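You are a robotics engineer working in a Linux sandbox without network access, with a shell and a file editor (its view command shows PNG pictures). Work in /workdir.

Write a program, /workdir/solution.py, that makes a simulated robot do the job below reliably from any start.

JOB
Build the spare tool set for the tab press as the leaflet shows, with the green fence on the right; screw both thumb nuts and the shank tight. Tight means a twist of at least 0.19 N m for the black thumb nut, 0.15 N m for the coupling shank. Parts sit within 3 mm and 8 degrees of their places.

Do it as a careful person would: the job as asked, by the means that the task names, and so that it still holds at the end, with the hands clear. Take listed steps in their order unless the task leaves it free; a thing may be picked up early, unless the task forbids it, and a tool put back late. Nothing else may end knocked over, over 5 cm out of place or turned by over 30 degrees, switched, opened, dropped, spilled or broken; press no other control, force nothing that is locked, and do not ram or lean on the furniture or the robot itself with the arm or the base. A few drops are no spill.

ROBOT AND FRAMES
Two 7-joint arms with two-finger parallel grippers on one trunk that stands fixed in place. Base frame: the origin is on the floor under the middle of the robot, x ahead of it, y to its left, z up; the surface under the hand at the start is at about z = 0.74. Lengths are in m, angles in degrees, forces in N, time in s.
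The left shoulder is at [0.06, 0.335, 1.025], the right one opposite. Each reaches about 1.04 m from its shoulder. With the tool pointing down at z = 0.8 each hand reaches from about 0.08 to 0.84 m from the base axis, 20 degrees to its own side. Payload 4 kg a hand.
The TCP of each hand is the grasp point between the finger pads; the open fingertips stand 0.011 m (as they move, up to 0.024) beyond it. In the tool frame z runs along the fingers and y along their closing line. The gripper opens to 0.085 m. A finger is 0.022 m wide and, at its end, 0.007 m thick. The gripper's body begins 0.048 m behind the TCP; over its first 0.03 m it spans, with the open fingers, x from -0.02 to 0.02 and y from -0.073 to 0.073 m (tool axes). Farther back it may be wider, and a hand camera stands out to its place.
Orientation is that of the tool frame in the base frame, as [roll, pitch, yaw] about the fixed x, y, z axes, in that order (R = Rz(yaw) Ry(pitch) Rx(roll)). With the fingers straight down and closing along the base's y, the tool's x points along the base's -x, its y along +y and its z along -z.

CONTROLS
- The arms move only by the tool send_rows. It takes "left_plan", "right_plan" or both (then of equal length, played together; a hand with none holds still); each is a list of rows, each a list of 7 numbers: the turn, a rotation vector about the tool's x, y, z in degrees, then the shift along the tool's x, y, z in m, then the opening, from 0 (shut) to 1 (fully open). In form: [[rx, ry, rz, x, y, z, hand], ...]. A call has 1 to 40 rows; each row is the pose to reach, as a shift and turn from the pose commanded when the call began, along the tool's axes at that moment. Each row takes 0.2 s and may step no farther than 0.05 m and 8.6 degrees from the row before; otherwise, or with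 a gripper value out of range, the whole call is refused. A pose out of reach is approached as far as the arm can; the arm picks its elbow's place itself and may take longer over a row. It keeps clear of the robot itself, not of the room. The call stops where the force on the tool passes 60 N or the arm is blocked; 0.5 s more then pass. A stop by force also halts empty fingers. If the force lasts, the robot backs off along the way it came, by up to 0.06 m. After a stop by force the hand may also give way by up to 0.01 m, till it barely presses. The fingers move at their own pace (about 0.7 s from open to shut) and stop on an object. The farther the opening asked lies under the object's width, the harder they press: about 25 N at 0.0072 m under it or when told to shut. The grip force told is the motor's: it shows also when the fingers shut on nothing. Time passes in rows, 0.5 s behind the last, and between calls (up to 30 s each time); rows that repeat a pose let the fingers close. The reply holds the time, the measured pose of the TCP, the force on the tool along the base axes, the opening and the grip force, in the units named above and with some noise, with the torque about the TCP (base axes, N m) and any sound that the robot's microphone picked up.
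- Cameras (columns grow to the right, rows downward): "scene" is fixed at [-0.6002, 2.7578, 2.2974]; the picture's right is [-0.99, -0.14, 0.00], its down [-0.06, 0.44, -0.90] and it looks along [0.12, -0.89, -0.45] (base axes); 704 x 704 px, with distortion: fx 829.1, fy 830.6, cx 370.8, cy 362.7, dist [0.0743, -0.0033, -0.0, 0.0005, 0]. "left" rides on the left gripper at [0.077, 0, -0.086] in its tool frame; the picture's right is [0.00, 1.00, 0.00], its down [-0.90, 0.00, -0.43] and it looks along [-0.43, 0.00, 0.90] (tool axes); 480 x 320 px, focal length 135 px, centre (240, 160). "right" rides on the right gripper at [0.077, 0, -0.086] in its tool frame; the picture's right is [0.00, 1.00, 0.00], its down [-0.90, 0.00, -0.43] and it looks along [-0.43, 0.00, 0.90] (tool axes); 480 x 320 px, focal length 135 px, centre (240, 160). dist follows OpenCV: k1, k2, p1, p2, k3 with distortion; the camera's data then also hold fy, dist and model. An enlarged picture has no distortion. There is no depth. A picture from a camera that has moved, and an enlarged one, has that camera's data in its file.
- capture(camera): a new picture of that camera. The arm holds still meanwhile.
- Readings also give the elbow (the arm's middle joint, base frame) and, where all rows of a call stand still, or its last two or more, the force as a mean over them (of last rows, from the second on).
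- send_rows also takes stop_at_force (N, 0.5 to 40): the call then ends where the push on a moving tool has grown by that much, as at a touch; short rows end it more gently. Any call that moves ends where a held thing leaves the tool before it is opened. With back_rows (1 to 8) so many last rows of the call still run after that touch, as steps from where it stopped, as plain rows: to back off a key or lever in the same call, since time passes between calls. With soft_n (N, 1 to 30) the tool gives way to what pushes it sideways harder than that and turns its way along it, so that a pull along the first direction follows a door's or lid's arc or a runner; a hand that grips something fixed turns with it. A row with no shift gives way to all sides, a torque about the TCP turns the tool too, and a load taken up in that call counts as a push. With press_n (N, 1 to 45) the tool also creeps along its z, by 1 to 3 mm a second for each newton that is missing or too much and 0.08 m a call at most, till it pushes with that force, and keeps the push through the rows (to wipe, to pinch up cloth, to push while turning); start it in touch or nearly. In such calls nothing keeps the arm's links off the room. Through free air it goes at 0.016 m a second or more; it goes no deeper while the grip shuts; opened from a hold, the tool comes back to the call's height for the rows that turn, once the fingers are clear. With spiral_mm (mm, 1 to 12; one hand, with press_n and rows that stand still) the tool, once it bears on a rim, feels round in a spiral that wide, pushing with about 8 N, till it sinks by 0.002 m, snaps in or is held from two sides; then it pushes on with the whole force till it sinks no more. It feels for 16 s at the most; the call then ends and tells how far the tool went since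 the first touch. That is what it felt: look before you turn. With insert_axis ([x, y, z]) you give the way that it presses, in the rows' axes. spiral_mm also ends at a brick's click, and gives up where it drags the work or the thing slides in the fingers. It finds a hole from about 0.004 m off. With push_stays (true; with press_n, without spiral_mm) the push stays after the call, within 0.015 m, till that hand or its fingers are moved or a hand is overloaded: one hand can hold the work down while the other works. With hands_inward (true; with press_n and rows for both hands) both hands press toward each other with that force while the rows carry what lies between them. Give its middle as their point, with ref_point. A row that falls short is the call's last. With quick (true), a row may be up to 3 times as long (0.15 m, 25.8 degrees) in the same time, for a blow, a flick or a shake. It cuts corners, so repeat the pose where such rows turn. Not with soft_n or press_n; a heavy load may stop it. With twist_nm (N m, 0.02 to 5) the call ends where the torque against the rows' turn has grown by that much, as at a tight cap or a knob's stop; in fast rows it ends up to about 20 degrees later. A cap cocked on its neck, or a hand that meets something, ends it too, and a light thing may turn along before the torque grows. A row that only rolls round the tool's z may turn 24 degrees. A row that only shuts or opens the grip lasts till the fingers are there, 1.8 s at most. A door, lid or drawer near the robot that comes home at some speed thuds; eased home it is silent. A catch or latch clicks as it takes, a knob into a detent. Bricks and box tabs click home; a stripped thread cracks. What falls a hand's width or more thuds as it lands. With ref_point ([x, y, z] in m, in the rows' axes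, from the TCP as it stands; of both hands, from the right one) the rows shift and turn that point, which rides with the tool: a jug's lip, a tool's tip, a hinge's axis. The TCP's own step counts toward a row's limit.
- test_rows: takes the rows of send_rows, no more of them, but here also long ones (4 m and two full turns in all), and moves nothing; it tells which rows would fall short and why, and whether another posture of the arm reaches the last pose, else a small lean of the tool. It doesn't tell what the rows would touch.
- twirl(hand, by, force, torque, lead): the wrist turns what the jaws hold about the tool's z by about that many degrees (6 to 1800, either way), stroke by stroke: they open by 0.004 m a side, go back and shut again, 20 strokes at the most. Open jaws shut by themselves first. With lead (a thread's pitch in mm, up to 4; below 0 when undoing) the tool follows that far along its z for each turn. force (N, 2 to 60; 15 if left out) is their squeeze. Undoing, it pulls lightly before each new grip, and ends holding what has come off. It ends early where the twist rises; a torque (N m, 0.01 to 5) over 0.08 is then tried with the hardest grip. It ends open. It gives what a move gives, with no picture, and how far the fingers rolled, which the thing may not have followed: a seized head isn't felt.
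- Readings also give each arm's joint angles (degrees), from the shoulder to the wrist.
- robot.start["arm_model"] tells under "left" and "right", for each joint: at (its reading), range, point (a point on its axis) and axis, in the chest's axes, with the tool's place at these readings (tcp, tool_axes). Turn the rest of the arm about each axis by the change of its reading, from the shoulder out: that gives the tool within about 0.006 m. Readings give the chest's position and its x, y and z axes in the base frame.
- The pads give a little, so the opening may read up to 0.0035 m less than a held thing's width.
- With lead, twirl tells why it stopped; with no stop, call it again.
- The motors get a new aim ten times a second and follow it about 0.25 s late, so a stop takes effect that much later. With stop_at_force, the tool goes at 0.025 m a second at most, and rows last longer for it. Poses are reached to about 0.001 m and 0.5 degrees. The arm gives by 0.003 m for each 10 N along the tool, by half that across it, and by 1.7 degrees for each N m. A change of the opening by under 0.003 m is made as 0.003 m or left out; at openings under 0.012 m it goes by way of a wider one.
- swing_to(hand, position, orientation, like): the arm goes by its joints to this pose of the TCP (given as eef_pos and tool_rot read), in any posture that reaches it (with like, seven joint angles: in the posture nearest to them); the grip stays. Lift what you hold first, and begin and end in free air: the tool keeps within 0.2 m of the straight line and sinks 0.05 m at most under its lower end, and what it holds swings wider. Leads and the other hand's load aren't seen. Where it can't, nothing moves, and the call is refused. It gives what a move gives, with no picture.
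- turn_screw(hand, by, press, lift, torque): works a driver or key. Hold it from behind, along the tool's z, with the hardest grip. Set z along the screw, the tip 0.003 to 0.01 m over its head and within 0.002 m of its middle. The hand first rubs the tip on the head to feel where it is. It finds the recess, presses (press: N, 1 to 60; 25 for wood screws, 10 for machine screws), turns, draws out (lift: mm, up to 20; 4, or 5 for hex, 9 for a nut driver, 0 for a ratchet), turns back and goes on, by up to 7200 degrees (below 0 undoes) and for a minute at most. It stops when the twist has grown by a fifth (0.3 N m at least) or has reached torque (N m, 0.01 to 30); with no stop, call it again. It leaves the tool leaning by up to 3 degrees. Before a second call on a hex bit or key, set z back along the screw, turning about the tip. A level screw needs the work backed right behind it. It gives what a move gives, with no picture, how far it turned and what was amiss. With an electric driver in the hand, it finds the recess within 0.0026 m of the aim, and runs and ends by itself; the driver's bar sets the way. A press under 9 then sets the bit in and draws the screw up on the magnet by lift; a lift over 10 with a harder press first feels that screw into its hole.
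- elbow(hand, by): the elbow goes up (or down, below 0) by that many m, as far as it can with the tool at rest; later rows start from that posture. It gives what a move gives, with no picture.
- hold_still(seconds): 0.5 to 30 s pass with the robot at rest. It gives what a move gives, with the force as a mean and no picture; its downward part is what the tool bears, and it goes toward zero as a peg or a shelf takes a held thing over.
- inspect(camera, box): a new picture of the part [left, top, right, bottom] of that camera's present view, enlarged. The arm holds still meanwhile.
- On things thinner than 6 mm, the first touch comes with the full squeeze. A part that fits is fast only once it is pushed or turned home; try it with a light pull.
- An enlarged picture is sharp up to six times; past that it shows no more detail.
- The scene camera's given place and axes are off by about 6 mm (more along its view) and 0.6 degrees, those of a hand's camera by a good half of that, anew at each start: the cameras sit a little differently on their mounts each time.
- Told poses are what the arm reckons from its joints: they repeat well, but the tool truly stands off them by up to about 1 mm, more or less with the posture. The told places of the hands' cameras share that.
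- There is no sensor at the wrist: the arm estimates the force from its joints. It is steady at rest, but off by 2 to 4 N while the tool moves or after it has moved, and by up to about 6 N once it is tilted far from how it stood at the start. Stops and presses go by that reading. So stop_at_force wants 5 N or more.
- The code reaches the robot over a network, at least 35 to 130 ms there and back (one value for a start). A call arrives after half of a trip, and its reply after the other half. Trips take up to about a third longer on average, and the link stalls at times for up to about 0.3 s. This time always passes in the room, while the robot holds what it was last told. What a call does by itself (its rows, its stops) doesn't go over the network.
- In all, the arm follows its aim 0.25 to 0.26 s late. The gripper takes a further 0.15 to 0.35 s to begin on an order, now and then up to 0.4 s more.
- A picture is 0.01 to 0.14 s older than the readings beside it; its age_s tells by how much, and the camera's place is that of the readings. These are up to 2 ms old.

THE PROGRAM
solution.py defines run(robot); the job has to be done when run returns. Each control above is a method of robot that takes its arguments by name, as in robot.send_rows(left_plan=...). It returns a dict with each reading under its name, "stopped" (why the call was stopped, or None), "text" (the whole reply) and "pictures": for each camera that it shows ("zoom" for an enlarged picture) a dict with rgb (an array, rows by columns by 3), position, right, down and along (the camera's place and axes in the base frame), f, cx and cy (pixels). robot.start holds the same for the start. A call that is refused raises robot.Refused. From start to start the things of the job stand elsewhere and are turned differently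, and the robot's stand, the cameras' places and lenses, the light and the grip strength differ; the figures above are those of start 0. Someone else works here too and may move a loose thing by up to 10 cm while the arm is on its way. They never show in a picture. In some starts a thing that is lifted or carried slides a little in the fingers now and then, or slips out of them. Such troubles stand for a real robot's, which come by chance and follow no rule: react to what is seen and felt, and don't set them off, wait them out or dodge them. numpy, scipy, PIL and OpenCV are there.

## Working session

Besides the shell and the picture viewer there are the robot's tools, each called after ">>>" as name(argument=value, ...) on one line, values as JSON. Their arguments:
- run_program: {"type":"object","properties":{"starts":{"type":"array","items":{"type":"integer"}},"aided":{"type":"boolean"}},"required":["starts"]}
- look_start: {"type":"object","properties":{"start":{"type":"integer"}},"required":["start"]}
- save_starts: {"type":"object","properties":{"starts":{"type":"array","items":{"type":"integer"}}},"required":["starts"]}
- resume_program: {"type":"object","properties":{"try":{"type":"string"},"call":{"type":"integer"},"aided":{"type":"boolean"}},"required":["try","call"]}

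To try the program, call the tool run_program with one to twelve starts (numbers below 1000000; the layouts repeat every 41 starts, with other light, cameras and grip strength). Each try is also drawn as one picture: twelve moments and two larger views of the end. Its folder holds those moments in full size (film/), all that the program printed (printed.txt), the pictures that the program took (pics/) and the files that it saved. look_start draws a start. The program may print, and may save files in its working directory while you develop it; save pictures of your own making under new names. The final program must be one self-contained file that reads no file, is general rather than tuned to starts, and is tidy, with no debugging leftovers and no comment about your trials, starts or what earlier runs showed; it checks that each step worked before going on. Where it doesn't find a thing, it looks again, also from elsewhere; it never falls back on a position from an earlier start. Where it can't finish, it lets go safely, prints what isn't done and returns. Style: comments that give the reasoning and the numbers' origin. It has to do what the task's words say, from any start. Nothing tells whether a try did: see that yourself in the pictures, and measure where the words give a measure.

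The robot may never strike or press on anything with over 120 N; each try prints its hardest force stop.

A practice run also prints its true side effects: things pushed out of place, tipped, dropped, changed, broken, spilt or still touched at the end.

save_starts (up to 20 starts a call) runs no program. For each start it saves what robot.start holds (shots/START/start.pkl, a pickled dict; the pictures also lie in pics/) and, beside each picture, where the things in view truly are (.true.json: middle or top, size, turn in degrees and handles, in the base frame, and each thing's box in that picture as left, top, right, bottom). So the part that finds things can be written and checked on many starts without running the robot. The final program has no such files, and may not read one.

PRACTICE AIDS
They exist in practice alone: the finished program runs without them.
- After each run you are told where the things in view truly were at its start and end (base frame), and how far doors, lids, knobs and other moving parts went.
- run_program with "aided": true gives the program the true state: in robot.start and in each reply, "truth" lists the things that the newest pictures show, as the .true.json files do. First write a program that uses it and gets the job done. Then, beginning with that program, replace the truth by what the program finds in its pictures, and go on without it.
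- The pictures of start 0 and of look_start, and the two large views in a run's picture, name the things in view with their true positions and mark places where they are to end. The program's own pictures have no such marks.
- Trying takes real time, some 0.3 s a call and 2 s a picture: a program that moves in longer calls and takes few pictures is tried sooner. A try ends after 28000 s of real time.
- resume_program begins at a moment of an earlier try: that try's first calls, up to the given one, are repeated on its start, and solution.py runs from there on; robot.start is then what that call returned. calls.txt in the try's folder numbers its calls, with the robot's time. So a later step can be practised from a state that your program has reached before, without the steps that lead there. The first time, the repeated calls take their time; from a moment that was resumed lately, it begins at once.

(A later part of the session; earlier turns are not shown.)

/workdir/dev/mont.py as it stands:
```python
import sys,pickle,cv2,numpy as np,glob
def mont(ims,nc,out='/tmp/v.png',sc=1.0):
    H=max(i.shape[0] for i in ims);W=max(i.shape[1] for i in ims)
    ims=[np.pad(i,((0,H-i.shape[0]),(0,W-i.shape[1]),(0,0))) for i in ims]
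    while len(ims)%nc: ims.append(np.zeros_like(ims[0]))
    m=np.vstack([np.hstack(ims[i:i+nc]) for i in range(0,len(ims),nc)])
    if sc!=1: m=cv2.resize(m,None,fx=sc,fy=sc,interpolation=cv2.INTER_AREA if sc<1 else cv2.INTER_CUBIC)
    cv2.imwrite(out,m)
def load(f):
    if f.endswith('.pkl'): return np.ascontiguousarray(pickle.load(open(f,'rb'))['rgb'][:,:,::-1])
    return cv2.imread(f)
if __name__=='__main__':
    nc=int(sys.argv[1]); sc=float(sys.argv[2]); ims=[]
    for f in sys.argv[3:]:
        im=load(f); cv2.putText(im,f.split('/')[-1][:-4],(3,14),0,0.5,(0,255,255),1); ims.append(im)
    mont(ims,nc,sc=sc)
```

View /tmp/v.png

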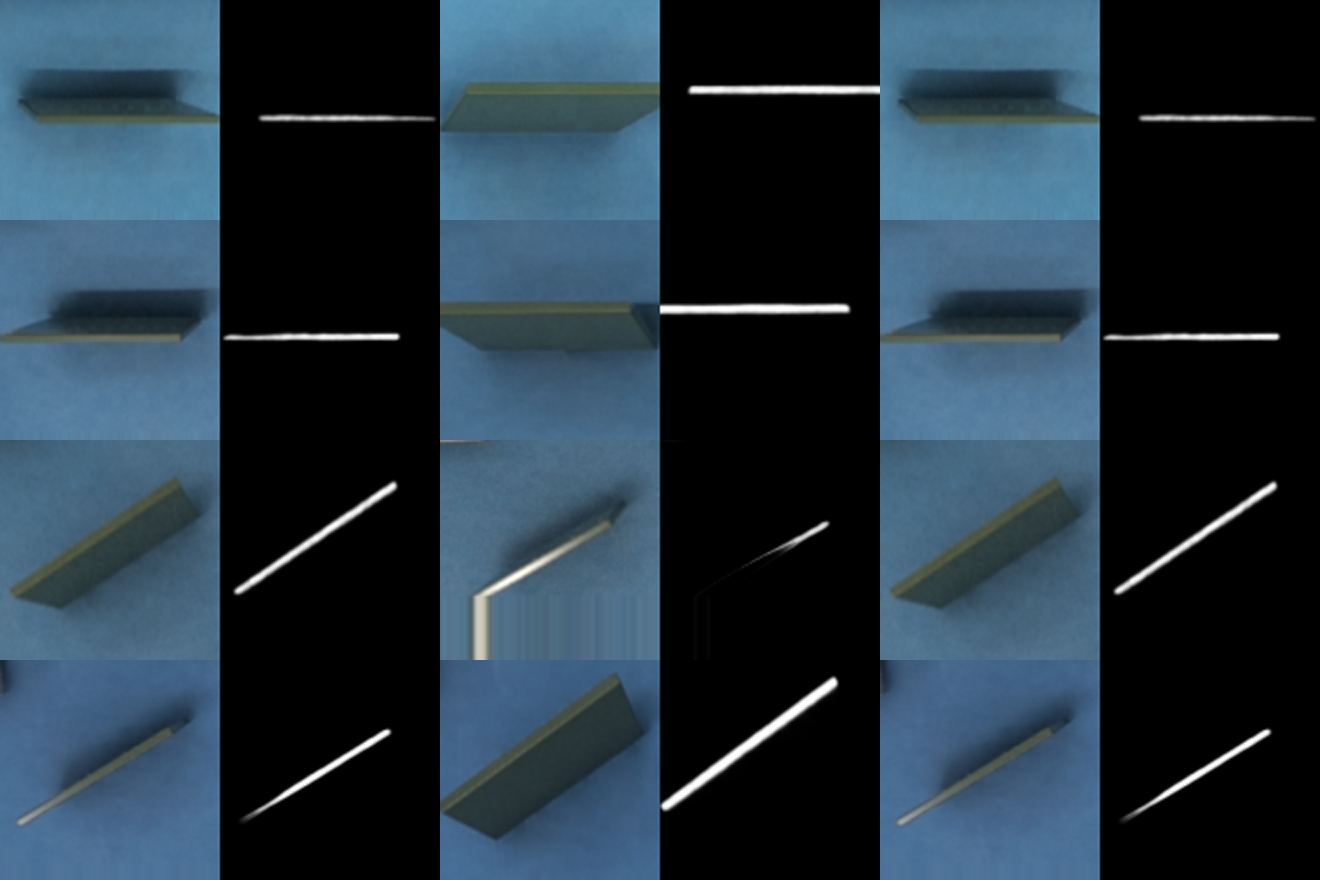

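```bash
cd /workdir; ls; wc -l src/*.py solution.py; cat dev/t35.py; cat dev/off.py
```

```text
__pycache__
build.sh
dev
pics
runs
shots
solution.py
src
src_old1
src_old2
src_old3
src_old4
start0
truth_tab.py
    73 src/a_head.py
   172 src/b_shapes.py
   244 src/c_vision.py
   108 src/d_parts.py
   155 src/e_search.py
   228 src/f_arm.py
   249 src/g_bench.py
   472 src/h_job.py
  1850 solution.py
  3551 total
from off import *
ims=[]
for s,p in ((24,(821,102,761)),(27,(814,23,756))):
    V=run_views('022',s,0); p=np.array(p,float)
    for v in sorted([v for v in V if v.shows(p[None])[0]],key=lambda v:norm(v.camera[:3,3]-p))[:3]:
        c=tuple(map(float,v.project(p))); a=cv2.getRectSubPix(np.ascontiguousarray(v.rgb[:,:,::-1]),(220,150),c); ims.append(cv2.resize(a,None,fx=2,fy=2,interpolation=cv2.INTER_CUBIC))
cv2.imwrite('/tmp/v.png',np.vstack([np.hstack(ims[i:i+3]) for i in range(0,6,3)]))
# offline helpers: execs the src files into this namespace
import glob,pickle,sys,time
for f in sorted(glob.glob('/workdir/src/*.py')): exec(compile(open(f).read(),f,'exec'))
sys.path.insert(0,'/workdir/dev')
from mont import mont
np.set_printoptions(suppress=True,linewidth=180,precision=2)
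def load_data(s,run='010'):
    d=pickle.load(open(f'/workdir/runs/{run}_start{s}/data.pkl','rb')); M={h:MOUNT.copy() for h in('left','right')}; V=[]
    for z in d['views']:
        v=View(z,np.array(z['tcp'])*1000,z['w']*1000,M[z['hand']]); v.tag=z['tag']; v.hand=z['hand']; v.rgb=z['rgb']; V.append(v)
    truth={(t['name'],tuple(t['centre'])):t for t in d['truth']+sum([z.get('truth') or [] for z in d['views']],[])}
    return V,list(truth.values()),M
def draw(v,items,sc=1,others=()):
    im=cv2.resize(np.ascontiguousarray(v.rgb[:,:,::-1]),None,fx=sc,fy=sc,interpolation=cv2.INTER_CUBIC)
    for shape,T in items:
        _,uv,n=v.outline(shape,T,others)
        if not len(uv): continue
        o,st=v.edges_near(uv,n,3)
        for u,oo,s in zip(uv,o,st): cv2.circle(im,tuple(((u+0.5)*sc*16-8).astype(int)),10,(0,255,0) if abs(oo)<1.2 and s>0.04 else (0,0,255),-1,cv2.LINE_AA,4)
    return im
def calibrated(s):
    V,truth,M=load_data(s); t=[t for t in truth if t['name']=='tool base'][0]; B0=pose([t['centre'][0]*1000,t['centre'][1]*1000,740],turn(Z,t['yaw'])); out={}
    for h in M: out[h]=calibrate(base_shape(),B0,[v for v in V if v.hand==h and v.tag=='calib'])
    return V,truth,M,B0,out
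def cached(s):
    V,truth,M=load_data(s); M0,B=pickle.load(open('/workdir/dev/calib.pk','rb'))[s]
    for h in M: M[h][:]=M0[h]
    return V,truth,B
import os,re
def survey_views(run,s,first=0):
    d=f'/workdir/runs/{run}_start{s}'; st=pickle.load(open(d+'/state00.pk','rb')); M=dict(zip(('left','right'),st['mounts'])); V=[]
    for f in sorted(glob.glob(d+'/v*.pkl'),key=lambda f:int(re.findall(r'v(\d+)',f)[-1])):
        n=int(re.findall(r'v(\d+)',f)[-1])
        if n<first: continue
        z=pickle.load(open(f,'rb')); v=View(z,z['tcp'],z['w'],M[z['hand']]); v.rgb=z['rgb']; v.n=n; v.hand=z['hand']; V.append(v)
        if len(V)==16: break
    return V,st
def one_view(run,s,n):
    z=pickle.load(open(f'/workdir/runs/{run}_start{s}/v{n:03d}.pkl','rb')); v=View(z,z['tcp'],z['w'],z['mount']); v.rgb=z['rgb']; v.n=n; v.hand=z['hand']; return v
def truth_of(s):
    out={}
    for f in glob.glob(f'/workdir/shots/{s%41}/**/*.true.json',recursive=True):
        import json; j=json.load(open(f)); j=j if isinstance(j,list) else j.get('things',j)
        for t in j: out[t['name'],tuple(t['centre'])]=t
    return list(out.values())
class Rb: start=pickle.load(open('/workdir/shots/0/start.pkl','rb'))
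def good(s,first=0):
    """run-018 survey with good mounts"""
    Ms,B=pickle.load(open('/workdir/dev/cal18.pk','rb'))[s]; V,_=survey_views('018',s,first)
    for v in V: v.mount=Ms[v.hand]
    return V,B
def good_view(s,n):
    v=one_view('018',s,n); v.mount=pickle.load(open('/workdir/dev/cal18.pk','rb'))[s][0][v.hand]; return v
def run_views(run,s,first,count=16):
    d=f'/workdir/runs/{run}_start{s}'; ns=sorted(int(re.findall(r'v(\d+)',f)[-1]) for f in glob.glob(d+'/v*.pkl')); M={}; V=[]
    st=pickle.load(open(sorted(glob.glob(d+'/state*.pk'))[-1],'rb')); M=dict(zip(('left','right'),st['mounts']))
    for n in [n for n in ns if n>=first][:count]:
        v=one_view(run,s,n); v.mount=M[v.hand]; V.append(v)
    return V
KINDS={k.name:k for k in list(globals().values()) if isinstance(k,Kind)}
def job_at(run,s,step):
    st=pickle.load(open(f'/workdir/runs/{run}_start{s}/state{step:02d}.pk','rb')); j=Job(Rb); j.base=st['base']; j.built=STEPS[:step]; j.clutter=st['clutter']; j.loose=[Part(KINDS[n],T) for n,T in st['loose']]; j.carried={KINDS[n] for n in st['carried']}
    for a,sh in zip(j.arms,st['shoulders']): a.shoulder=sh; a.parked=True
    return j
def show(w): return f"{w.part.kind.name} c{w.cost:.1f} aside={int(w.aside)} from {w.part.T[:3,3].round(0)} {w.arm.name[0]} {w.arm.attitude(w.part.T@w.grasp.tool).round(0)} to {w.goal[:3,3].round(0)} {w.arm.attitude(w.goal).round(0)}"
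```

```bash
cd /workdir; cat src/h_job.py
```

```text
# ---------------------------------------------------------------------------------------------
# The job
# ---------------------------------------------------------------------------------------------

PLAIN, SURE, LIKELY = 0.45, 0.3, 0.15            # merits: a part in full view has 0.45 to 0.9, other things up to 0.35
PITCH = {NUT: 1.0, SHANK: 1.25}                  # M6 and M8
TORQUE = 0.3                                     # N m; the task asks for 0.19 and 0.15


def around(shape, T, margin):
    """The corners of a box round the shape."""
    points = shape.points()
    return apply(T, list(itertools.product(*zip(points.min(0) - margin, points.max(0) + margin))))


class Job:
    def __init__(self, robot):
        self.arms = [Arm(robot, "left", 1), Arm(robot, "right", -1)]
        self.base = None
        self.built = []                          # the steps that are done
        self.loose = []                          # the parts that lie about
        self.clutter = None
        self.doubts = []                         # (kind, place, merit) where a close look didn't convince
        self.failures = []                       # tool poses of grasps that went wrong
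        self.fumbled = {RAM}                     # kinds that may not lie as laid out
        self.carried = set()                     # kinds that have been picked up

    def assembly(self):
        return [(BASE.shape, self.base)] + [(step.kind.shape, self.base @ step.place) for step in self.built]

    def lying(self, *but):
        return [part.thing for part in self.loose if part not in but]

    def things(self, *but):
        return self.assembly() + self.lying(*but)

    def use(self, arm):
        for other in self.arms:
            if other is not arm:
                other.park()

    # ---- Looking ----

    def survey(self):
        """Looks the bench over with both hands, and finds the base and the parts that are still needed."""
        views = []
        for arm in sorted(self.arms, key=lambda arm: arm.parked):
            self.use(arm)
            for x, y in [(x, 310) for x in (370, 500, 630, 730)] + [(x, 100) for x in (730, 630, 500, 370)]:
                # The camera is on the far side and 300 mm up; the box is what the fingers leave free.
                camera = pose((x, y * arm.side, TABLE + 300), turn(Y, -8) @ turn(Z, 180) @ DOWN)
                arm.travel(camera @ pose(-MOUNT[:3, 3]))
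                views.append(arm.look(box=(120, 8, 360, 168)))
        if self.base is None:
            self.find_base(views)
        elif any(arm.base is None for arm in self.arms):
            self.find_base(views, [self.base])
        self.take_stock(views)

    def find_base(self, views, guesses=()):
        built = self.assembly()[1:] if self.built else []
        found = [T for _, T in search(BASE, views, BASE.rests)[:3]] + list(guesses)
        found = [fit(BASE.shape, T, nearest_views(views, T), FLAT, (12, 8, 6, 4, 3, 2, 1.5, 1), built) for T in found]
        if not found:
            raise Trouble("the base isn't found")
        self.base = max(found, key=lambda result: result[1])[0]
        for arm in sorted(self.arms, key=lambda arm: arm.parked):
            self.calibrate(arm)

    def views_of_base(self, arm):
        """Close pictures of the base from all round."""
        self.use(arm)
        away = (self.base[:3, 3] - arm.shoulder) * (1, 1, 0)
        frame = pose(self.base[:3, 3] - unit(away) * max(0, norm(away) - 600), turn(Z, heading(away)))
        views = []
        for place, lean, roll in (((-60, 0, 190), (0, 0, 0), 180), ((30, 0, 140), (0, 0, 0), 100),
                                  ((0, -30, 150), (0, -18, 0), 45), ((0, 50, 150), (-20, 0, 0), 150),
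                                  ((0, -50, 150), (20, 0, 0), 220), ((0, 0, 140), (0, 0, 0), 300)):
            arm.travel(arm.raised(frame @ pose(place, turn(lean) @ turn(Z, roll) @ DOWN)))
            views.append(arm.look(apply(self.base, BASE_BOX)))
        return views

    def calibrate(self, arm):
        """The told mounts are a few mm off; pictures of the base from all round give the true one."""
        arm.base, before = None, arm.mount.copy()
        T, share = calibrate(BASE.shape, self.base, self.views_of_base(arm), self.assembly()[1:])
        if share < (0.5 if self.built else 0.62):                    # a true match with the bare base has 0.75
            arm.mount[:] = before
            raise Trouble("the base isn't seen well enough")
        self.base = arm.base = T

    def take_stock(self, views):
        """First takes the parts that are plainly there as laid out. The rest are then sought among those:
        in every way that they can lie, then leaning on something, and on the base."""
        needed = collections.Counter(step.kind for step in STEPS[len(self.built):])
        clutter, self.loose, found = clutter_map(views), [], []

        def take(parts, least):
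            for part in parts:
                doubts = [m for kind, at, m in self.doubts if kind is part.kind and norm(at - part.T[:3, 3]) < 6]
                part.merit, part.doubted = min([part.merit] + doubts), bool(doubts)
            found.extend(parts)
            for part in sorted(found, key=lambda part: -part.merit):
                taken = any(part.holds(other) or other.holds(part) for other in self.loose)
                if needed[part.kind] and part.merit >= least and not taken:
                    needed[part.kind] -= 1
                    self.loose.append(part)
            self.clutter = without(clutter, self.things())

        def leaning(kind, views, rough):
            # Leaning poses fit more things by chance, so they count for less.
            return [Part(kind, T, score * (1 if kind is RAM else 0.9), FREE)
                    for score, T in (polish(kind, T, views, self.things()) for T in rough)]

        take([Part(kind, T, score) for kind in needed if kind not in self.fumbled
              for score, T in search(kind, views, kind.sought[:1], self.assembly())], PLAIN)
        parts = []
        for kind, count in (+needed).items():
            these = search(kind, views, kind.sought if kind in self.fumbled else kind.sought[:1], self.things())
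            parts += [Part(kind, T, score) for score, T in these]
            if kind is RAM or (kind in self.fumbled and sum(score > PLAIN + 0.1 for score, _ in these) < count):
                parts += leaning(kind, views, [T for _, T in these[:count + 2]])
        take(parts, PLAIN)
        lost = [kind for kind in +needed if kind in self.carried]
        if lost:
            close = self.views_of_base(min(self.arms, key=lambda arm: norm(arm.shoulder - self.base[:3, 3])))
            corners = apply(self.base, BASE_BOX)[:, :2]
            area = (*corners.min(0) - 60, *corners.max(0) + 60)
            for kind in lost:
                these = search(kind, close, kind.rests, self.things(), area)
                found += leaning(kind, close, [T for _, T in these[:3]])
        take([], LIKELY)

    def see_held(self, arm, kind, guesses=()):
        """Measures how the part sits in the hand. Tells whether it is seen there."""
        if not arm.holding:
            raise Trouble(f"the {kind.name} has slipped out")
        guesses = [arm.load[1], *guesses]
        view = arm.look(around(kind.shape, arm.pose @ guesses[0], 8))
        axes, highest = view.tool[:3, :3], max((view.tool @ G)[2, 3] for G in guesses) + 2    # nothing slides up

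        def best(starts, spread, reaches):
            fits = [fit(kind.shape, view.tool @ G, [view], spread, reaches, (), axes) for G in starts]
            return max(fits, key=lambda result: result[1] - (result[0][2, 3] > highest))

        # One picture tells depth and tilt poorly, so the part is taken not to have slid unless that fits worse.
        T, share = best(guesses, (2, 0.6, 0.4, 0.2, 0.2, 1), (2.5, 2, 1.5, 1, 0.7, 0.5, 0.5))
        slides = [pose((0, 0, z)) @ pose(G[:3, 3], turn(Y, a) @ G[:3, :3])
                  for G in guesses for z in (0, 5) for a in (0, -12, 12)]
        slid, better = best(slides, (8, 0.8, 8, 2, 20, 2), (5, 4, 3, 2, 1.5, 1, 0.7, 0.5, 0.5))
        if better > share + 0.08 and slid[2, 3] < highest:
            T, share = slid, better
        if share > 0.3:
            arm.load = kind.shape, inv(view.tool) @ T
        return share > 0.3

    def see_base(self, arm):
        """Measures the base with the same camera, in the same posture, as the part that is to go on it."""
        self.base = arm.base
        for rise in (0, 70):                     # from higher up, the held part hides less of it
            if rise:
                arm.move(shifted(arm.aim, rise * Z))
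            view = arm.look(apply(self.base, BASE_BOX))
            others = self.things()[1:] + ([(arm.load[0], arm.pose @ arm.load[1])] if arm.load else [])
            T, share = fit(BASE.shape, self.base, [view], (1, 1, 0.3, 0.05, 0.05, 1),
                           (3, 2, 1.5, 1, 0.7, 0.5, 0.5), others)
            if share > 0.35:
                self.base = arm.base = T
                return
        arm.base = None
        raise Trouble("the base isn't where it was")

    def see_placed(self, arm, step):
        """How high the step's part sits over its place, or None if it isn't seen there. Only a threaded
        part can be there and yet higher: it rests on the start of its thread."""
        self.see_base(arm)
        kind, place = step.kind, self.base @ step.place
        view = arm.look(around(kind.shape, place, 15))
        heights, spread = ((0, 3, 6), (0.2, 0.2, 3, 1, 1, 1)) if kind in PITCH else ([0], (2, 2, 0.7, 1, 1, 2))
        T, _ = max((fit(kind.shape, shifted(place, z * Z), [view], spread, (2, 1.5, 1, 0.7, 0.5), self.assembly(),
                        place[:3, :3]) for z in heights), key=lambda result: result[1])
        off = (T - place)[:3, 3]
        # The task allows 3 mm and 8 degrees.
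        there = norm(off[:2] if kind in PITCH else off) < 2.7 and angle_between(T[:3, 2], Z) < 6
        return off[2] if there and merit(kind, T, [view], self.assembly()) > 0.25 else None

    # ---- Planning ----

    def ways_to_take(self, part):
        return ways_to_take(self.arms, part, Room(self.things(part), self.clutter), self.failures)

    def plan(self, step):
        """The best way to go on with the step. The part may have to be put down first: to turn it up,
        to bring it into reach or to change hands. Or another part has to be moved out of its way."""
        set_room = Room(self.assembly(), self.clutter * 0)
        strays = [part for part in self.loose if lies_on(part.thing, self.assembly()[0])]
        ways = {part: self.ways_to_take(part) for part in strays or self.loose if part.kind is step.kind}
        options = []
        for these, arm in itertools.product(ways.values(), self.arms):
            for way in [way for way in these if way.grasp.final and way.arm is arm][:12]:
                more, goal = way_to_build(arm, way.grasp, step, self.base, set_room)
                options.append(way._replace(cost=way.cost + more + 0.5 * arm.parked, goal=goal))
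        if cheapest(options).cost > 7:
            options += [self.way_aside(these) for these in ways.values()]
        best = cheapest(options)
        others = self.in_the_way(best) if ways or not strays else strays
        for other in others:
            aside = self.way_aside(self.ways_to_take(other))
            if aside.cost < BLOCKED:
                return aside
        if best.cost >= BLOCKED:
            best = cheapest([way_to_push(self.arms, part, self.assembly(), self.lying(part), self.clutter, self.failures)
                             for part in ways or strays])
        if best.cost >= BLOCKED:
            raise Trouble(f"no way is found to take the {step.kind.name}" if ways else f"no {step.kind.name} is found")
        return best

    def in_the_way(self, way):
        """The loose parts that lie on the way's part, or that leave the fingers no room at it."""
        part = way.part
        ram = [other for other in self.loose if other.kind is RAM and other is not part and RAM not in self.carried]
        if part is None or (part.doubted and ram):
            return ram                           # it is large enough to hide a part
        near = [other for other in self.loose if other is not part and distance(other.T, part.T)[0] < 170]
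        return [other for other in near if lies_on(other.thing, part.thing)] + [
            other for other in near
            if Room([other.thing], self.clutter * 0).cost(part.T @ way.grasp.tool, way.opening) >= BLOCKED]

    def way_aside(self, ways):
        """The best of these ways to take a part, with a free place on the mat to put it on."""
        if not ways:
            return cheapest(ways)
        part, kind, options = ways[0].part, ways[0].part.kind, []
        step = next(step for step in STEPS[len(self.built):] if step.kind is kind)
        room, set_room = Room(self.things(part), self.clutter), Room(self.assembly(), self.clutter * 0)
        spots = free_spots(kind, self.things(part), self.clutter)
        builds = [(way_to_build(arm, grasp, step, self.base, set_room)[0], arm, grasp)
                  for grasp in upright_grasps(kind) for arm in self.arms]

        @functools.lru_cache(None)
        def onward(spot, rest):
            T = spots[spot] @ kind.rests[rest]
            if uprightness(kind, T) > 1:
                tools = [(T @ grasp.tool, openings(grasp.pinch)[1]) for grasp in turning_grasps(kind, rest)]
                costs = [min(arm.strain(tool) for arm in self.arms) + room.cost(tool, width) for tool, width in tools]
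                return 10 + uprightness(kind, T) / 10 + min([10] + costs)
            return min(30, *(cost + arm.strain(T @ grasp.tool) for cost, arm, grasp in builds))

        seen = set()
        for way in ways:
            arm, settled = way.arm, way.grasp.settled
            key = arm, way.grasp.pinch.width, *np.round((part.T @ settled)[2, :3], 1) + 0
            if key in seen or way.cost > ways[0].cost + 6:
                continue
            seen.add(key)
            holds = {(rest, *np.round((T @ pose(R=R) @ settled)[2], 1) + 0): T @ pose(R=R) @ settled
                     for rest, T in enumerate(kind.rests) for R in kind.alike}
            for (rest, *_), hold in holds.items():
                for spot in range(len(spots)) if lean_of(hold) <= STEEPEST and abs(hold[2, 1]) < 0.2 else ():
                    T = spots[spot] @ hold
                    more = max(arm.strain(T), arm.strain(backed(T, 30))) + (lean_of(T) / 40) ** 2
                    if more < np.inf:
                        more += 3 + onward(spot, rest) + spot // 2 / 10
                        options.append(way._replace(cost=way.cost + more, goal=T, aside=True))
        checked = []
        for way in sorted(options, key=lambda way: way.cost):
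            if way.cost > cheapest(checked).cost:
                break
            checked.append(way._replace(cost=way.cost + room.cost(way.goal, way.opening)))
        return cheapest(checked)

    # ---- Handling ----

    def approach(self, way):
        """Brings the fingers to the part, and looks twice on the way."""
        part, arm, tool, kind, views = way.part, way.arm, way.grasp.tool, way.part.kind, []
        self.use(arm)
        arm.opening = way.opening
        arm.travel(arm.raised(backed(part.T @ tool, 30)))
        for back in (30, 0):
            # The second look, from close by, also tells whether the part still lies there.
            views.append(arm.look(around(kind.shape, part.T, 12)))
            score, T = refit(kind, part.T, views, part.spread, self.things(part))
            if score < (LIKELY if part.doubted or not back else SURE):
                self.doubts.append((kind, part.T[:3, 3], max(score, LIKELY)))
                self.failures.append(part.T @ tool)
                raise Trouble(f"the {kind.name} isn't seen where it was")
            if not back and distance(T, part.T)[0] > 5:
                raise Trouble(f"the {kind.name} has been moved")
            part.T, goal = T, backed(T @ tool, back)
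            arm.move(shifted(goal, Z * (arm.aim[2, 3] - goal[2, 3])) if back else backed(goal, 30))
            shift = (goal - arm.aim)[:3, 3]
            if arm.feel(shift, 10, () if back else [32]) < norm(shift) - 3:
                self.failures.append(T @ tool)
                arm.move(shifted(arm.aim, -unit(shift) * 25))
                raise Trouble(f"the fingers met something on their way to the {kind.name}")

    def push(self, way):
        arm, shift = way.arm, (way.goal - way.part.T @ way.grasp.tool)[:3, 3]
        self.approach(way)
        start = arm.aim
        if arm.feel(shift, 15) < norm(shift) / 2:                    # the heaviest part weighs 4 N
            self.failures.append(start)
        arm.feel(-4 * unit(shift), 12)
        arm.feel(30 * Z, 15)

    def pick(self, way):
        """Takes the part and lifts it. Returns another guess at how it may sit in the hand."""
        part, arm, grasp, kind = way.part, way.arm, way.grasp, way.part.kind
        self.approach(way)
        as_it_lay = inv(arm.pose) @ part.T
        arm.grip(0)
        if not max(2, grasp.pinch.width - 4.5) < arm.width < grasp.pinch.width + 6:
            self.failures.append(arm.pose)
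            width = arm.width
            self.let_go(arm, way.opening)
            raise Trouble(f"the fingers shut on {width:.0f} mm, not on the {kind.name}")
        if distance(grasp.tool, grasp.settled)[1] < 1:
            as_it_lay[1, 3] = inv(grasp.settled)[1, 3]               # the fingers centre it
        arm.load = kind.shape, as_it_lay
        self.loose.remove(part)
        self.carried.add(kind)
        arm.feel(25 * Z, 25)
        return [inv(grasp.settled)] if distance(as_it_lay, inv(grasp.settled))[1] > 1.5 else []

    def let_go(self, arm, opening):
        arm.grip(opening)
        arm.load = None
        arm.feel(-25 * arm.aim[:3, 2], 15)

    def put_down(self, way, guesses=()):
        arm, kind = way.arm, way.part.kind
        arm.travel(shifted(way.goal, 30 * Z))
        self.see_held(arm, kind, guesses)
        T = kind.nearest(way.goal @ inv(way.grasp.settled), arm.pose @ arm.load[1])
        goal = T @ inv(arm.load[1])
        arm.move(shifted(goal, 20 * Z))
        arm.feel(-26 * Z, 6, [15, 20, 25])
        self.loose.append(Part(kind, T))
        self.let_go(arm, way.opening)

    def build_in(self, way, step, guesses):
        """Brings the held part to its place and lets it go there."""
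        arm, kind, goal = way.arm, step.kind, way.goal
        arm.travel(shifted(goal, (step.drop + 12) * Z))
        for _ in range(3):
            self.see_base(arm)
            if not self.see_held(arm, kind, guesses):
                raise Trouble(f"the {kind.name} isn't seen in the hand")
            goal = kind.nearest(self.base @ step.place, arm.pose @ arm.load[1]) @ inv(arm.load[1])
            if lean_of(goal) > 20 or arm.strain(goal) == np.inf:
                raise Trouble(f"the {kind.name} has slid too far in the hand")
            if self.lower(arm, step, goal):
                return self.let_go(arm, way.grasp.pinch.width + 3.6)
            arm.feel(Z * (goal[2, 3] + step.drop + 12 - arm.pose[2, 3]), 25)
            arm.move(shifted(goal, (step.drop + 12) * Z))
        raise Trouble(f"the {kind.name} doesn't go down")

    def lower(self, arm, step, goal):
        """Brings the held part straight down to its seat. Tells whether it got there."""
        way = step.drop + 3
        # A threaded part goes 2 mm down its stud before the thread holds it up.
        seat = goal[2, 3] + (step.drop - 1.2 if step.kind in PITCH else 2)
        arm.move(shifted(goal, way * Z))
        arm.feel(-(way + 10) * Z, 8, [3, 7, way, way + 4, way + 8])
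        if arm.pose[2, 3] > seat and arm.play([arm.aim] * 2, press_n=10, spiral_mm=3):
            arm.feel((goal[2, 3] - 4 - arm.pose[2, 3]) * Z, 12, [0])
        return arm.pose[2, 3] < seat

    def finish(self, step):
        """Looks whether the step's part is at its place, and screws it tight if it has a thread."""
        set_room, grasp = Room(self.assembly(), self.clutter * 0), upright_grasps(step.kind)[0]
        ways = [Way(cost + 3 * arm.parked + distance(arm.aim, goal)[1] / 90, None, arm, grasp, OPEN, goal)
                for arm in self.arms for grasp in upright_grasps(step.kind)[:2]
                for cost, goal in [way_to_build(arm, grasp, step, self.base, set_room)] if cost < np.inf]
        arm, hold = cheapest(ways).arm, inv(self.base) @ cheapest(ways).goal
        self.use(arm)
        arm.opening = min(OPEN, grasp.pinch.width + 30)
        arm.travel(shifted(self.base @ hold, 60 * Z))
        tight = step.kind not in PITCH
        for calls in range(8):
            height = self.see_placed(arm, step)
            # Six calls make ten turns, more than the thread has: then the hardest grip slides on a tight part.
            if height is None or ((tight or calls > 5) and height < 2.5):
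                return height is not None
            tight = self.screw(arm, step, shifted(self.base @ hold, height * Z), back_off=tight, hard=height < 2.5)
            arm.move(shifted(self.base @ hold, 60 * Z))
        raise Trouble(f"the {step.kind.name} doesn't come tight")

    def screw(self, arm, step, goal, back_off, hard):
        """Turns the part on till it is tight or the call's time is up. Tells whether it is tight."""
        arm.opening = step.kind.pinches[0].width + 9
        joints, lead = arm.reply[arm.name + "_joint angles"], PITCH[step.kind]
        arm.move(shifted(goal, 20 * Z))
        if arm.feel(-20 * Z, 10) < 17:
            raise Trouble(f"the fingers met something on their way to the {step.kind.name}")
        if back_off:                             # it came tight too high up, so it is cocked on its thread
            arm.call("twirl", hand=arm.name, by=-270, lead=-lead)
        stopped = arm.call("twirl", hand=arm.name, by=1080, force=60 if hard else 15, torque=TORQUE, lead=lead) or ""
        slip = re.search(r"at about ([\d.]+) N m", stopped)           # the pads may slip before that torque
        tight = "rose to the torque" in stopped or bool(slip and float(slip[1]) > 0.23)
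        if tight:                                # a last pull, since the twist is only estimated; the pads may slip
            arm.call("twirl", hand=arm.name, by=60, force=60, torque=1.5 * TORQUE, lead=lead)
        arm.restart()
        arm.opening = max(arm.width, arm.opening)
        arm.feel(25 * Z, 15)
        arm.rise(goal[2, 3] + 90)
        arm.swing(shifted(goal, 90 * Z), joints)                     # the strokes leave the wrist wound up
        return tight

    def free_hands(self, way):
        """After a mishap: puts down what is still held."""
        if way and way.arm.holding:
            way.arm.feel(Z * max(1, (way.arm.raised(way.arm.aim) - way.arm.aim)[2, 3]), 25)
            aside = self.way_aside([way._replace(cost=0)])
            if aside.cost == np.inf:
                aside = way._replace(goal=way.part.T @ way.grasp.settled)        # back where it came from
            self.put_down(aside)
        for arm in self.arms:
            arm.load = None
            arm.park()

    def do(self, step):
        """Does one step of the leaflet. After any mishap it frees its hands and looks the bench over anew."""
        way, troubled, brought = None, self.clutter is None, False
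        for _ in range(14):
            try:
                if troubled:
                    self.free_hands(way)
                    self.survey()
                    needed = sum(later.kind is step.kind for later in STEPS[len(self.built):])
                    seen = sum(part.kind is step.kind and part.merit > PLAIN for part in self.loose)
                    if brought and seen < needed and self.finish(step):      # it may have dropped into its place
                        self.clutter = None
                        return
                    brought = False
                way = self.plan(step)
                # Where a part was pushed, or another was moved off it, the bench looks different.
                troubled = way.grasp.pinch is None or way.part.kind is not step.kind
                if way.grasp.pinch is None:
                    self.fumbled.add(way.part.kind)
                    self.push(way)
                elif way.aside:
                    self.put_down(way, self.pick(way))
                else:
                    guesses, brought = self.pick(way), True
                    self.build_in(way, step, guesses)
                    if self.finish(step):
                        return
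                    raise Trouble("it isn't seen at its place")
            except Trouble as trouble:
                print(f"{step.kind.name}: {trouble}")
                self.fumbled |= {step.kind, way.part.kind if way else RAM}
                troubled = True
        self.free_hands(way)
        raise Trouble(f"the {step.kind.name} can't be built in")


def run(robot):
    job = Job(robot)
    try:
        for step in STEPS:
            job.do(step)
            job.built.append(step)
        print("The tool set is built, and the nuts and the shank are tight.")
    except Trouble as trouble:
        print(f"Stopped: {trouble}. Not done:", ", ".join(step.kind.name for step in STEPS[len(job.built):]))
    for arm in job.arms:
        try:
            arm.park()
        except Trouble as trouble:
            print(trouble)
```

```bash
cd /workdir; cat src/d_parts.py src/e_search.py
```

```text
# ---------------------------------------------------------------------------------------------
# The parts. Sizes were measured in close pictures; order and places are those of the leaflet.
# ---------------------------------------------------------------------------------------------

# A colour is a hue as (red - green, blue - green) / (red + green + blue), the shares of it that occur
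# and its greatest brightness (the mat's is 1). Sheen pales a hue; steel takes on some of the mat's.
MAT = ((-0.11, 0.105), (0.8, 1.4), 9)
GREY = (MAT[0], (0, 0.3), 9)
BLACK = (MAT[0], (0, 0.3), 1.1)
SMOKE = ((-0.035, -0.075), (0.5, 1.4), 1.2)
SMOKY_MAT = ((-0.085, 0), (0.6, 1.2), 0.9)       # the mat as the guard's faces mirror it
YELLOW, GREEN, ORANGE, BROWN, RED = ((hue, (0.4, 1.4), 9) for hue in (
    (0.035, -0.24), (-0.165, -0.115), (0.26, -0.16), (0.31, -0.11), (0.42, 0)))

SAME = np.eye(3)
ON_SIDE, ON_END, OVER = turn(X, 90), turn(Y, 90), turn(X, 180)
HALF_TURN = [SAME, turn(Z, 180)]
ROUND = [turn(Z, a) for a in range(0, 360, 15)]
BLOCK, TUBE = (turns + [R @ OVER for R in turns] for turns in (HALF_TURN, ROUND))

# Where the fingers can take a part: the middle between them, their closing line, the width there, and
# how far the fingertips go beyond that middle.
Pinch = collections.namedtuple("Pinch", "middle line width beyond")


class Kind:
    """A kind of part, in the frame in which it is built in.

    alike    the turns that leave it the same
    rests    how it can lie on the mat; the first is how it is laid out
    pinches  the first is the one that has room in the tool set
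    """

    def __init__(self, name, shape, tint, alike, rests, pinches):
        self.name, self.shape, self.tint, self.alike = name, shape, tint, alike
        self.rests = [pose((0, 0, TABLE - (shape.points() @ R[2]).min()), R) for R in rests]
        self.sought = list(self.rests)
        self.pinches = [Pinch(*pinch) for pinch in pinches]
        self.spread = FLAT                       # how unsure its pose is, given its rest
        self.seeds = [pose(R=R) for R in HALF_TURN[:1 + (len(alike) == 1)]]      # changes to try on a rough pose

    def nearest(self, T, to):
        """Pose T, turned within the part's symmetry so that it is closest to the pose `to`."""
        R = max(self.alike, key=lambda R: np.trace(to[:3, :3].T @ T[:3, :3] @ R))
        if len(self.alike) >= len(ROUND):
            R = R @ turn(Z, -heading(to[:3, :3].T @ T[:3, :3] @ R @ X))
        return T @ pose(R=R)


def bar(name, size, tint, holes, beyond, rests=(SAME, ON_SIDE), **more):
    """A plain block, taken across its width. To be turned off its side it is taken by its ends, where a
    finger that leans by 45 degrees is 1 mm off the mat both before and after."""
    length, width, height = size
    pinches = [((0, 0, 0), Y, width, beyond), ((0, 8.8 - width / 2, 8.8 - height / 2), X, length, 0)]
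    return Kind(name, block(*size, holes, **more), tint, BLOCK, rests, pinches[:1 + (length < 80)])


PINS = ((16, 0), (-16, 0))
BASE = Kind("tool base", base_shape(), GREY, [SAME], [], [])
BASE.rests = [pose((0, 0, TABLE))]
BASE_BOX = list(itertools.product((-92, 92), (-67, 67), (0, 15)))          # what a picture of it takes in
# The fingertips end 1.3 mm or more over the pocket's walls and over whatever a part is laid on.
INSULATOR = Kind("insulator", insulator_shape(), YELLOW, HALF_TURN, (SAME, ON_SIDE, turn(Y, 156)),
                 [((0, 0, 6), X, 3.7, 3.3), ((0, 0, -8), Y, 23, 4), ((0, 0, -8), X, 76.2, 4)])
ANVIL = bar("anvil", (34.8, 22.8, 15.7), GREY, (), -0.7, (SAME, ON_SIDE, ON_END))
RISER = bar("riser bar", (51.9, 19.8, 11), GREY, PINS, 4)
BED = bar("bed", (156, 58, 10), BROWN, itertools.product((58, -58), (16, -16)), 1.5, [SAME], radius=3.55)
STOP = bar("end stop", (56, 24.8, 8), BLACK, PINS, 2.6)
FENCE = bar("side fence", (56, 24.8, 8), GREEN, PINS, 2.6)
CLAMP = bar("slotted clamp", (50, 19, 7), ORANGE, [(0, 0)], 2.1, slot=16)
NUT = Kind("thumb nut", nut_shape(), BLACK, ROUND, (SAME, OVER, ON_SIDE), [((0, 0, 1.5), Y, 24.9, 5)])
SLEEVE = Kind("sleeve", tube(10, 5.4, 45), RED, TUBE, (SAME, ON_SIDE), [((0, 0, 9), Y, 20, 9)])
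RAM = Kind("ram plate", ram_shape(), GREY, [SAME], (SAME, ON_SIDE, turn(X, -90), turn(X, 150)),
           [((0, 0, 0), Y, 27.8, 7), ((42.5, -28, -2), X, 10, 9), ((-42.5, -28, -2), X, 10, 9)])   # or a bracket
SHANK = Kind("shank", shank_shape(), GREY, ROUND, (ON_SIDE, SAME, OVER), [((0, 0, 3), Y, 24.8, 8)])
# The guard is taken off its middle, so that the finger behind it misses the shank.
GUARD = Kind("guard", block(86, 3.8, 50), SMOKE, BLOCK, (SAME, ON_SIDE), [((27, 0, 16), Y, 3.8, 9)])
GUARD.sought.insert(0, shifted(GUARD.rests[0], 4 * Z))       # on its holder's floor
RAM.spread = FREE                                # it lies on a cradle, on other parts or tipped over
RAM.seeds = [pose(R=R @ turn(X, a)) for R in HALF_TURN for a in (20, 0, -22, -45, -68)]
SHANK.seeds = [pose(R=R) for R in ROUND[::2]]    # it mirrors the mat, so its outline tells little
GUARD.seeds = [pose((x, 0, 0)) for x in (0, -7, 7)]          # from above, its ends are easily mistaken



def in_holder(kind, T):
    return kind is RAM or (kind is GUARD and T[2, 3] > TABLE + 27)


# A step: the part, its place in the base's frame, and from how high over that place it has to come
# straight down (the pocket's walls, the pins, the posts or the brackets).
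Step = collections.namedtuple("Step", "kind place drop")
ACROSS = turn(Z, 90)
STEPS = [Step(kind, pose((x, y, z), R), drop) for kind, xs, y, z, R, drop in (
    (INSULATOR, [0], 36, 26, SAME, 11),
    (ANVIL, [-20.7, 20.7], 36, 29, SAME, 15),    # 0.7 outward: the walls have a lead-in, the fin has none
    (RISER, [-58, 58], -14, 21.5, ACROSS, 44),
    (BED, [0], -14, 32, SAME, 33),
    (STOP, [-58], -14, 41, ACROSS, 23),
    (FENCE, [58], -14, 41, ACROSS, 23),
    (CLAMP, [-58, 58], -14, 48.5, ACROSS, 15),
    (NUT, [-58, 58], -30, 59, SAME, 8),
    (SLEEVE, [-64, 64], 36, 38.5, SAME, 68),
    (RAM, [0], 36, 68, SAME, 23),
    (SHANK, [0], 36, 91, SAME, 8.5),
    (GUARD, [0], 16.7, 78, SAME, 22)) for x in xs]


# ---------------------------------------------------------------------------------------------
# Search: colour proposes places on the mat, the fit of the edges decides
# ---------------------------------------------------------------------------------------------

CELL = 1.5                                      # of the maps, in mm
BENCH = (200, -480, 900, 480)                   # the part of the table that is searched


def grid(area, cell=CELL):
    return np.stack(np.meshgrid(np.arange(area[0], area[2], cell), np.arange(area[1], area[3], cell)), -1)


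def plan_view(views, xy, z, tint):
    """How much each view shows that colour at the points xy of a level plane; NaN where it can't tell."""
    points = np.dstack([xy, np.full(xy.shape[:2], z)])
    return np.array([sample(view.likeness(tint), view.project(points), np.nan) for view in views])


def footprint(shape, R, size):
    """The shape from above as a mask of the maps' cells, about its origin."""
    mask = np.zeros((2 * size + 1, 2 * size + 1), np.uint8)
    for corners in shape.corners:
        outline = (((corners @ R.T)[:, :2] / CELL + size) * 16).astype(np.int32)
        cv2.fillConvexPoly(mask, cv2.convexHull(outline), 1, shift=4)
    return mask


def proposals(kind, rest, views, area):
    """(Score, pose)s where the part's top is filled with its colour and stands out from what is around it."""
    xy, solids = grid(area), [apply(rest, corners) for corners in kind.shape.corners]
    sizes = [np.ptp(corners[:, :2], axis=0).prod() for corners in solids]
    top = max(corners[:, 2].max() for corners, size in zip(solids, sizes) if size > max(sizes) / 2) - 1
    seen = plan_view(views, xy, top, kind.tint) ** (0.5 if kind.tint is GREY else 1)     # steel mirrors other hues
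    mean = np.nansum(seen, 0) / np.maximum(np.isfinite(seen).sum(0), 1)
    colour = (mean + np.nan_to_num(np.fmin.reduce(seen, 0))).astype(np.float32) / 2
    if area is BENCH:
        bare = ((plan_view(views, xy, TABLE + 2, MAT) > 0.3).any(0) | in_holder(kind, rest)).astype(np.float32)
    else:                                        # on the base, steel differs from steel by its shade alone
        shades = [sample(view.image, view.project(np.dstack([xy, np.full(xy.shape[:2], top)]))) for view in views]
    radius = norm(apply(rest, kind.shape.points())[:, :2]).max()
    yaws = np.linspace(0, 180, int(radius * 0.7), endpoint=False)     # the ends move 4.5 mm a step
    scores = []
    for yaw in yaws:
        inside = footprint(kind.shape, turn(Z, yaw) @ rest[:3, :3], int(radius / CELL) + 7)
        ring, wide = (cv2.dilate(inside, np.ones((n, n), np.uint8)) - inside for n in (7, 11))
        inside, ring, wide = (mask / mask.sum() for mask in (inside, ring, wide))
        if area is BENCH:
            scores.append(cv2.filter2D(colour, -1, inside - ring) * (0.3 + 0.7 * cv2.filter2D(bare, -1, wide)))
        else:
            standing_out = np.mean([contrast(cv2.filter2D(shade, -1, inside - ring)) for shade in shades], 0)
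            scores.append(standing_out / 100 * cv2.filter2D(colour, -1, inside) ** 2)
    best, which = np.max(scores, 0), np.argmax(scores, 0)
    peaks = np.argwhere((best == cv2.dilate(best, np.ones((9, 9), np.uint8))) & (best > 0.04))
    return [(best[peak], pose((*xy[peak], 0), turn(Z, yaws[which[peak]])) @ rest) for peak in map(tuple, peaks)]


def plainness(kind, T, views, others=()):
    """How much of what shows of the part's main body has its colour and no edge that it shouldn't have."""
    corners = kind.shape.corners[0]
    points = np.random.default_rng(0).dirichlet(np.full(len(corners), 2 / len(corners)), 400) @ corners
    for x, y, r, half_length in kind.shape.holes:
        points = points[np.hypot((abs(points[:, 0] - x) - half_length).clip(0), points[:, 1] - y) > r + 1]
    points, values = apply(T, points), [np.zeros(10)]
    for view in views:
        uv = view.project(points[view.shows(points, others)])
        edges = view.outline(kind.shape, T)[1]
        if len(uv) and len(edges):
            apart = norm(uv[:, None] - edges).min(1)
            clear = apart > max(2, 1.2 * view.scale(T[:3, 3]))
            change = sum(contrast(sample(view.image, uv[None] + d) - sample(view.image, uv[None] - d)) for d in np.eye(2))
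            allowed = (sample(view.image, uv[None]).mean(-1) + 25) * (0.18 + 1.8 / (apart + 1e-3) ** 2)   # edges blur
            tints = (SMOKE, SMOKY_MAT) if kind is GUARD else [kind.tint]
            colour = np.nan_to_num(np.max([sample(view.likeness(tint), uv[None]) for tint in tints], 0)) ** 0.5
            values.append((colour * np.exp(-(change / allowed) ** 2))[0, clear])
    return float(np.concatenate(values).mean())


def bare_ground(shape, T, views, others):
    """The share of the ground round the shape that is mat, as far as no known thing hides it."""
    ground = apply(T, shape.samples[::3, :3] + 4 * np.sign(shape.samples[::3, :3])) * (1, 1, 0) + TABLE * Z
    seen = [np.ones(5)]
    for view in views:
        uv = view.project(ground[view.shows(ground, [*others, (shape, T)])])
        seen += [sample(view.likeness(MAT), uv[None])[0]] if len(uv) else []
    return float(np.mean(~(np.concatenate(seen) < 0.25)))


def merit(kind, T, views, others=()):
    """How well the views bear out that the part lies at T, from 0 to 1. Its edges have to show on every
    side, and mat around them: a corner of some larger thing, or a picture on a leaflet, lacks that."""
    facing, hit = edge_hits(kind.shape, T, views, others, 0.6)       # the shapes leave out the chamfers
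    sides = (facing @ polygon(8, 1).T).clip(0) ** 4
    all_round = ((hit @ sides + 2 * hit.sum() / (len(hit) + 10)) / (sides.sum(0) + 3)).min()
    ground = 1 if in_holder(kind, T) else bare_ground(kind.shape, T, views, others)
    return float(all_round * plainness(kind, T, views, others) ** 0.5 * (1 + ground) / 2)


def nearest_views(views, T):
    """The nearest views that show the place; of one hand if there are enough, as the arms disagree a little."""
    views = sorted((view for view in views if view.shows(T[None, :3, 3])[0]),
                   key=lambda view: norm(view.camera[:3, 3] - T[:3, 3]))[:6]
    own = [view for view in views if view.mount is views[0].mount]
    return (own if len(own) > 1 else views)[:4]


def beside(T, things):
    return [thing for thing in things if norm(thing[1][:3, 3] - T[:3, 3]) < 160]


def search(kind, views, rests, others=(), area=BENCH):
    """Finds parts of that kind, apart from the other (shape, pose)s, that lie in one of the rests: on the
    mat or, given the base's area, at any height on that. Returns (merit, pose)s, best first."""
    lifts, most, spread = ([0], 6, kind.spread) if area is BENCH else (range(15, 80, 8), 12, FREE)
    found = []
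    for rest in rests:
        places = []
        for _, T in sorted((proposal for z in lifts for proposal in proposals(kind, shifted(rest, z * Z), views, area)),
                           key=lambda proposal: -proposal[0]):
            if (len(places) < most and sum(norm((T - other)[:2, 3]) < 10 for other in places) < 2
                    and not any(shape.holds(apply(inv(at), T[:3, 3]), 2) for shape, at in others)):
                places.append(T)
        for T in places:
            near, around = nearest_views(views, T), beside(T, others)
            seeds = [pose(T[:3, 3], turn(Z, heading(T[:3, 0]))) @ seed @ pose(R=rest[:3, :3]) for seed in kind.seeds]
            rough = [fit(kind.shape, seed, near[:3], spread, (6, 4, 3, 2), around) for seed in seeds]
            T, _ = fit(kind.shape, max(rough, key=lambda r: r[1])[0], near, spread, (2, 1.5, 1, 1), around)
            found.append((merit(kind, T, near, around), T))
    return sorted(found, key=lambda f: -f[0])


def polish(kind, T, views, others):
    """Tries poses round T that lean or lie higher, as those of a part that lies on something."""
    near, around, random = nearest_views(views, T), beside(T, others), np.random.default_rng(0)
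    best = merit(kind, T, near, around), T
    for _ in range(3):
        seeds = [nudged(best[1] @ seed, random.normal(size=6) * (4, 4, 4, 12, 12, 4), pose(best[1][:3, 3]))
                 for seed in (kind.seeds * 14)[:14]]
        rough = [fit(kind.shape, seed, near[:3], FREE, (6, 4, 3, 2), around) for seed in seeds]
        for T, _ in sorted(rough, key=lambda r: -r[1])[:3]:
            T, _ = fit(kind.shape, T, near, FREE, (2, 1.5, 1, 1), around)
            if -3.5 < apply(T, kind.shape.points())[:, 2].min() - TABLE < 80:
                best = max(best, (merit(kind, T, near, around), T), key=lambda b: b[0])
    return best


def refit(kind, T, views, spread, others):
    """Pose T, made good by close views. Returns its merit in the last of them, and the pose."""
    seeds = [T, aligned(kind.shape, T, views[-1], others)]
    seeds = [seed @ pose(R=R) for seed in seeds for R in ROUND[:4 if kind is SHANK else 1]]     # for its hexagon
    spread = np.minimum(spread, (20, 20, 1.5, 3, 3, 20))         # views from one side tell depth and tilt poorly
    fits = [fit(kind.shape, seed, views, spread, (4, 3, 2, 1.5, 1, 0.7, 0.5), others)[0] for seed in seeds]
    score, best = max(((merit(kind, F, views[-1:], others), F) for F in fits), key=lambda found: found[0])
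    return score, kind.nearest(best, T)          # a grasp that was planned for T still holds
```

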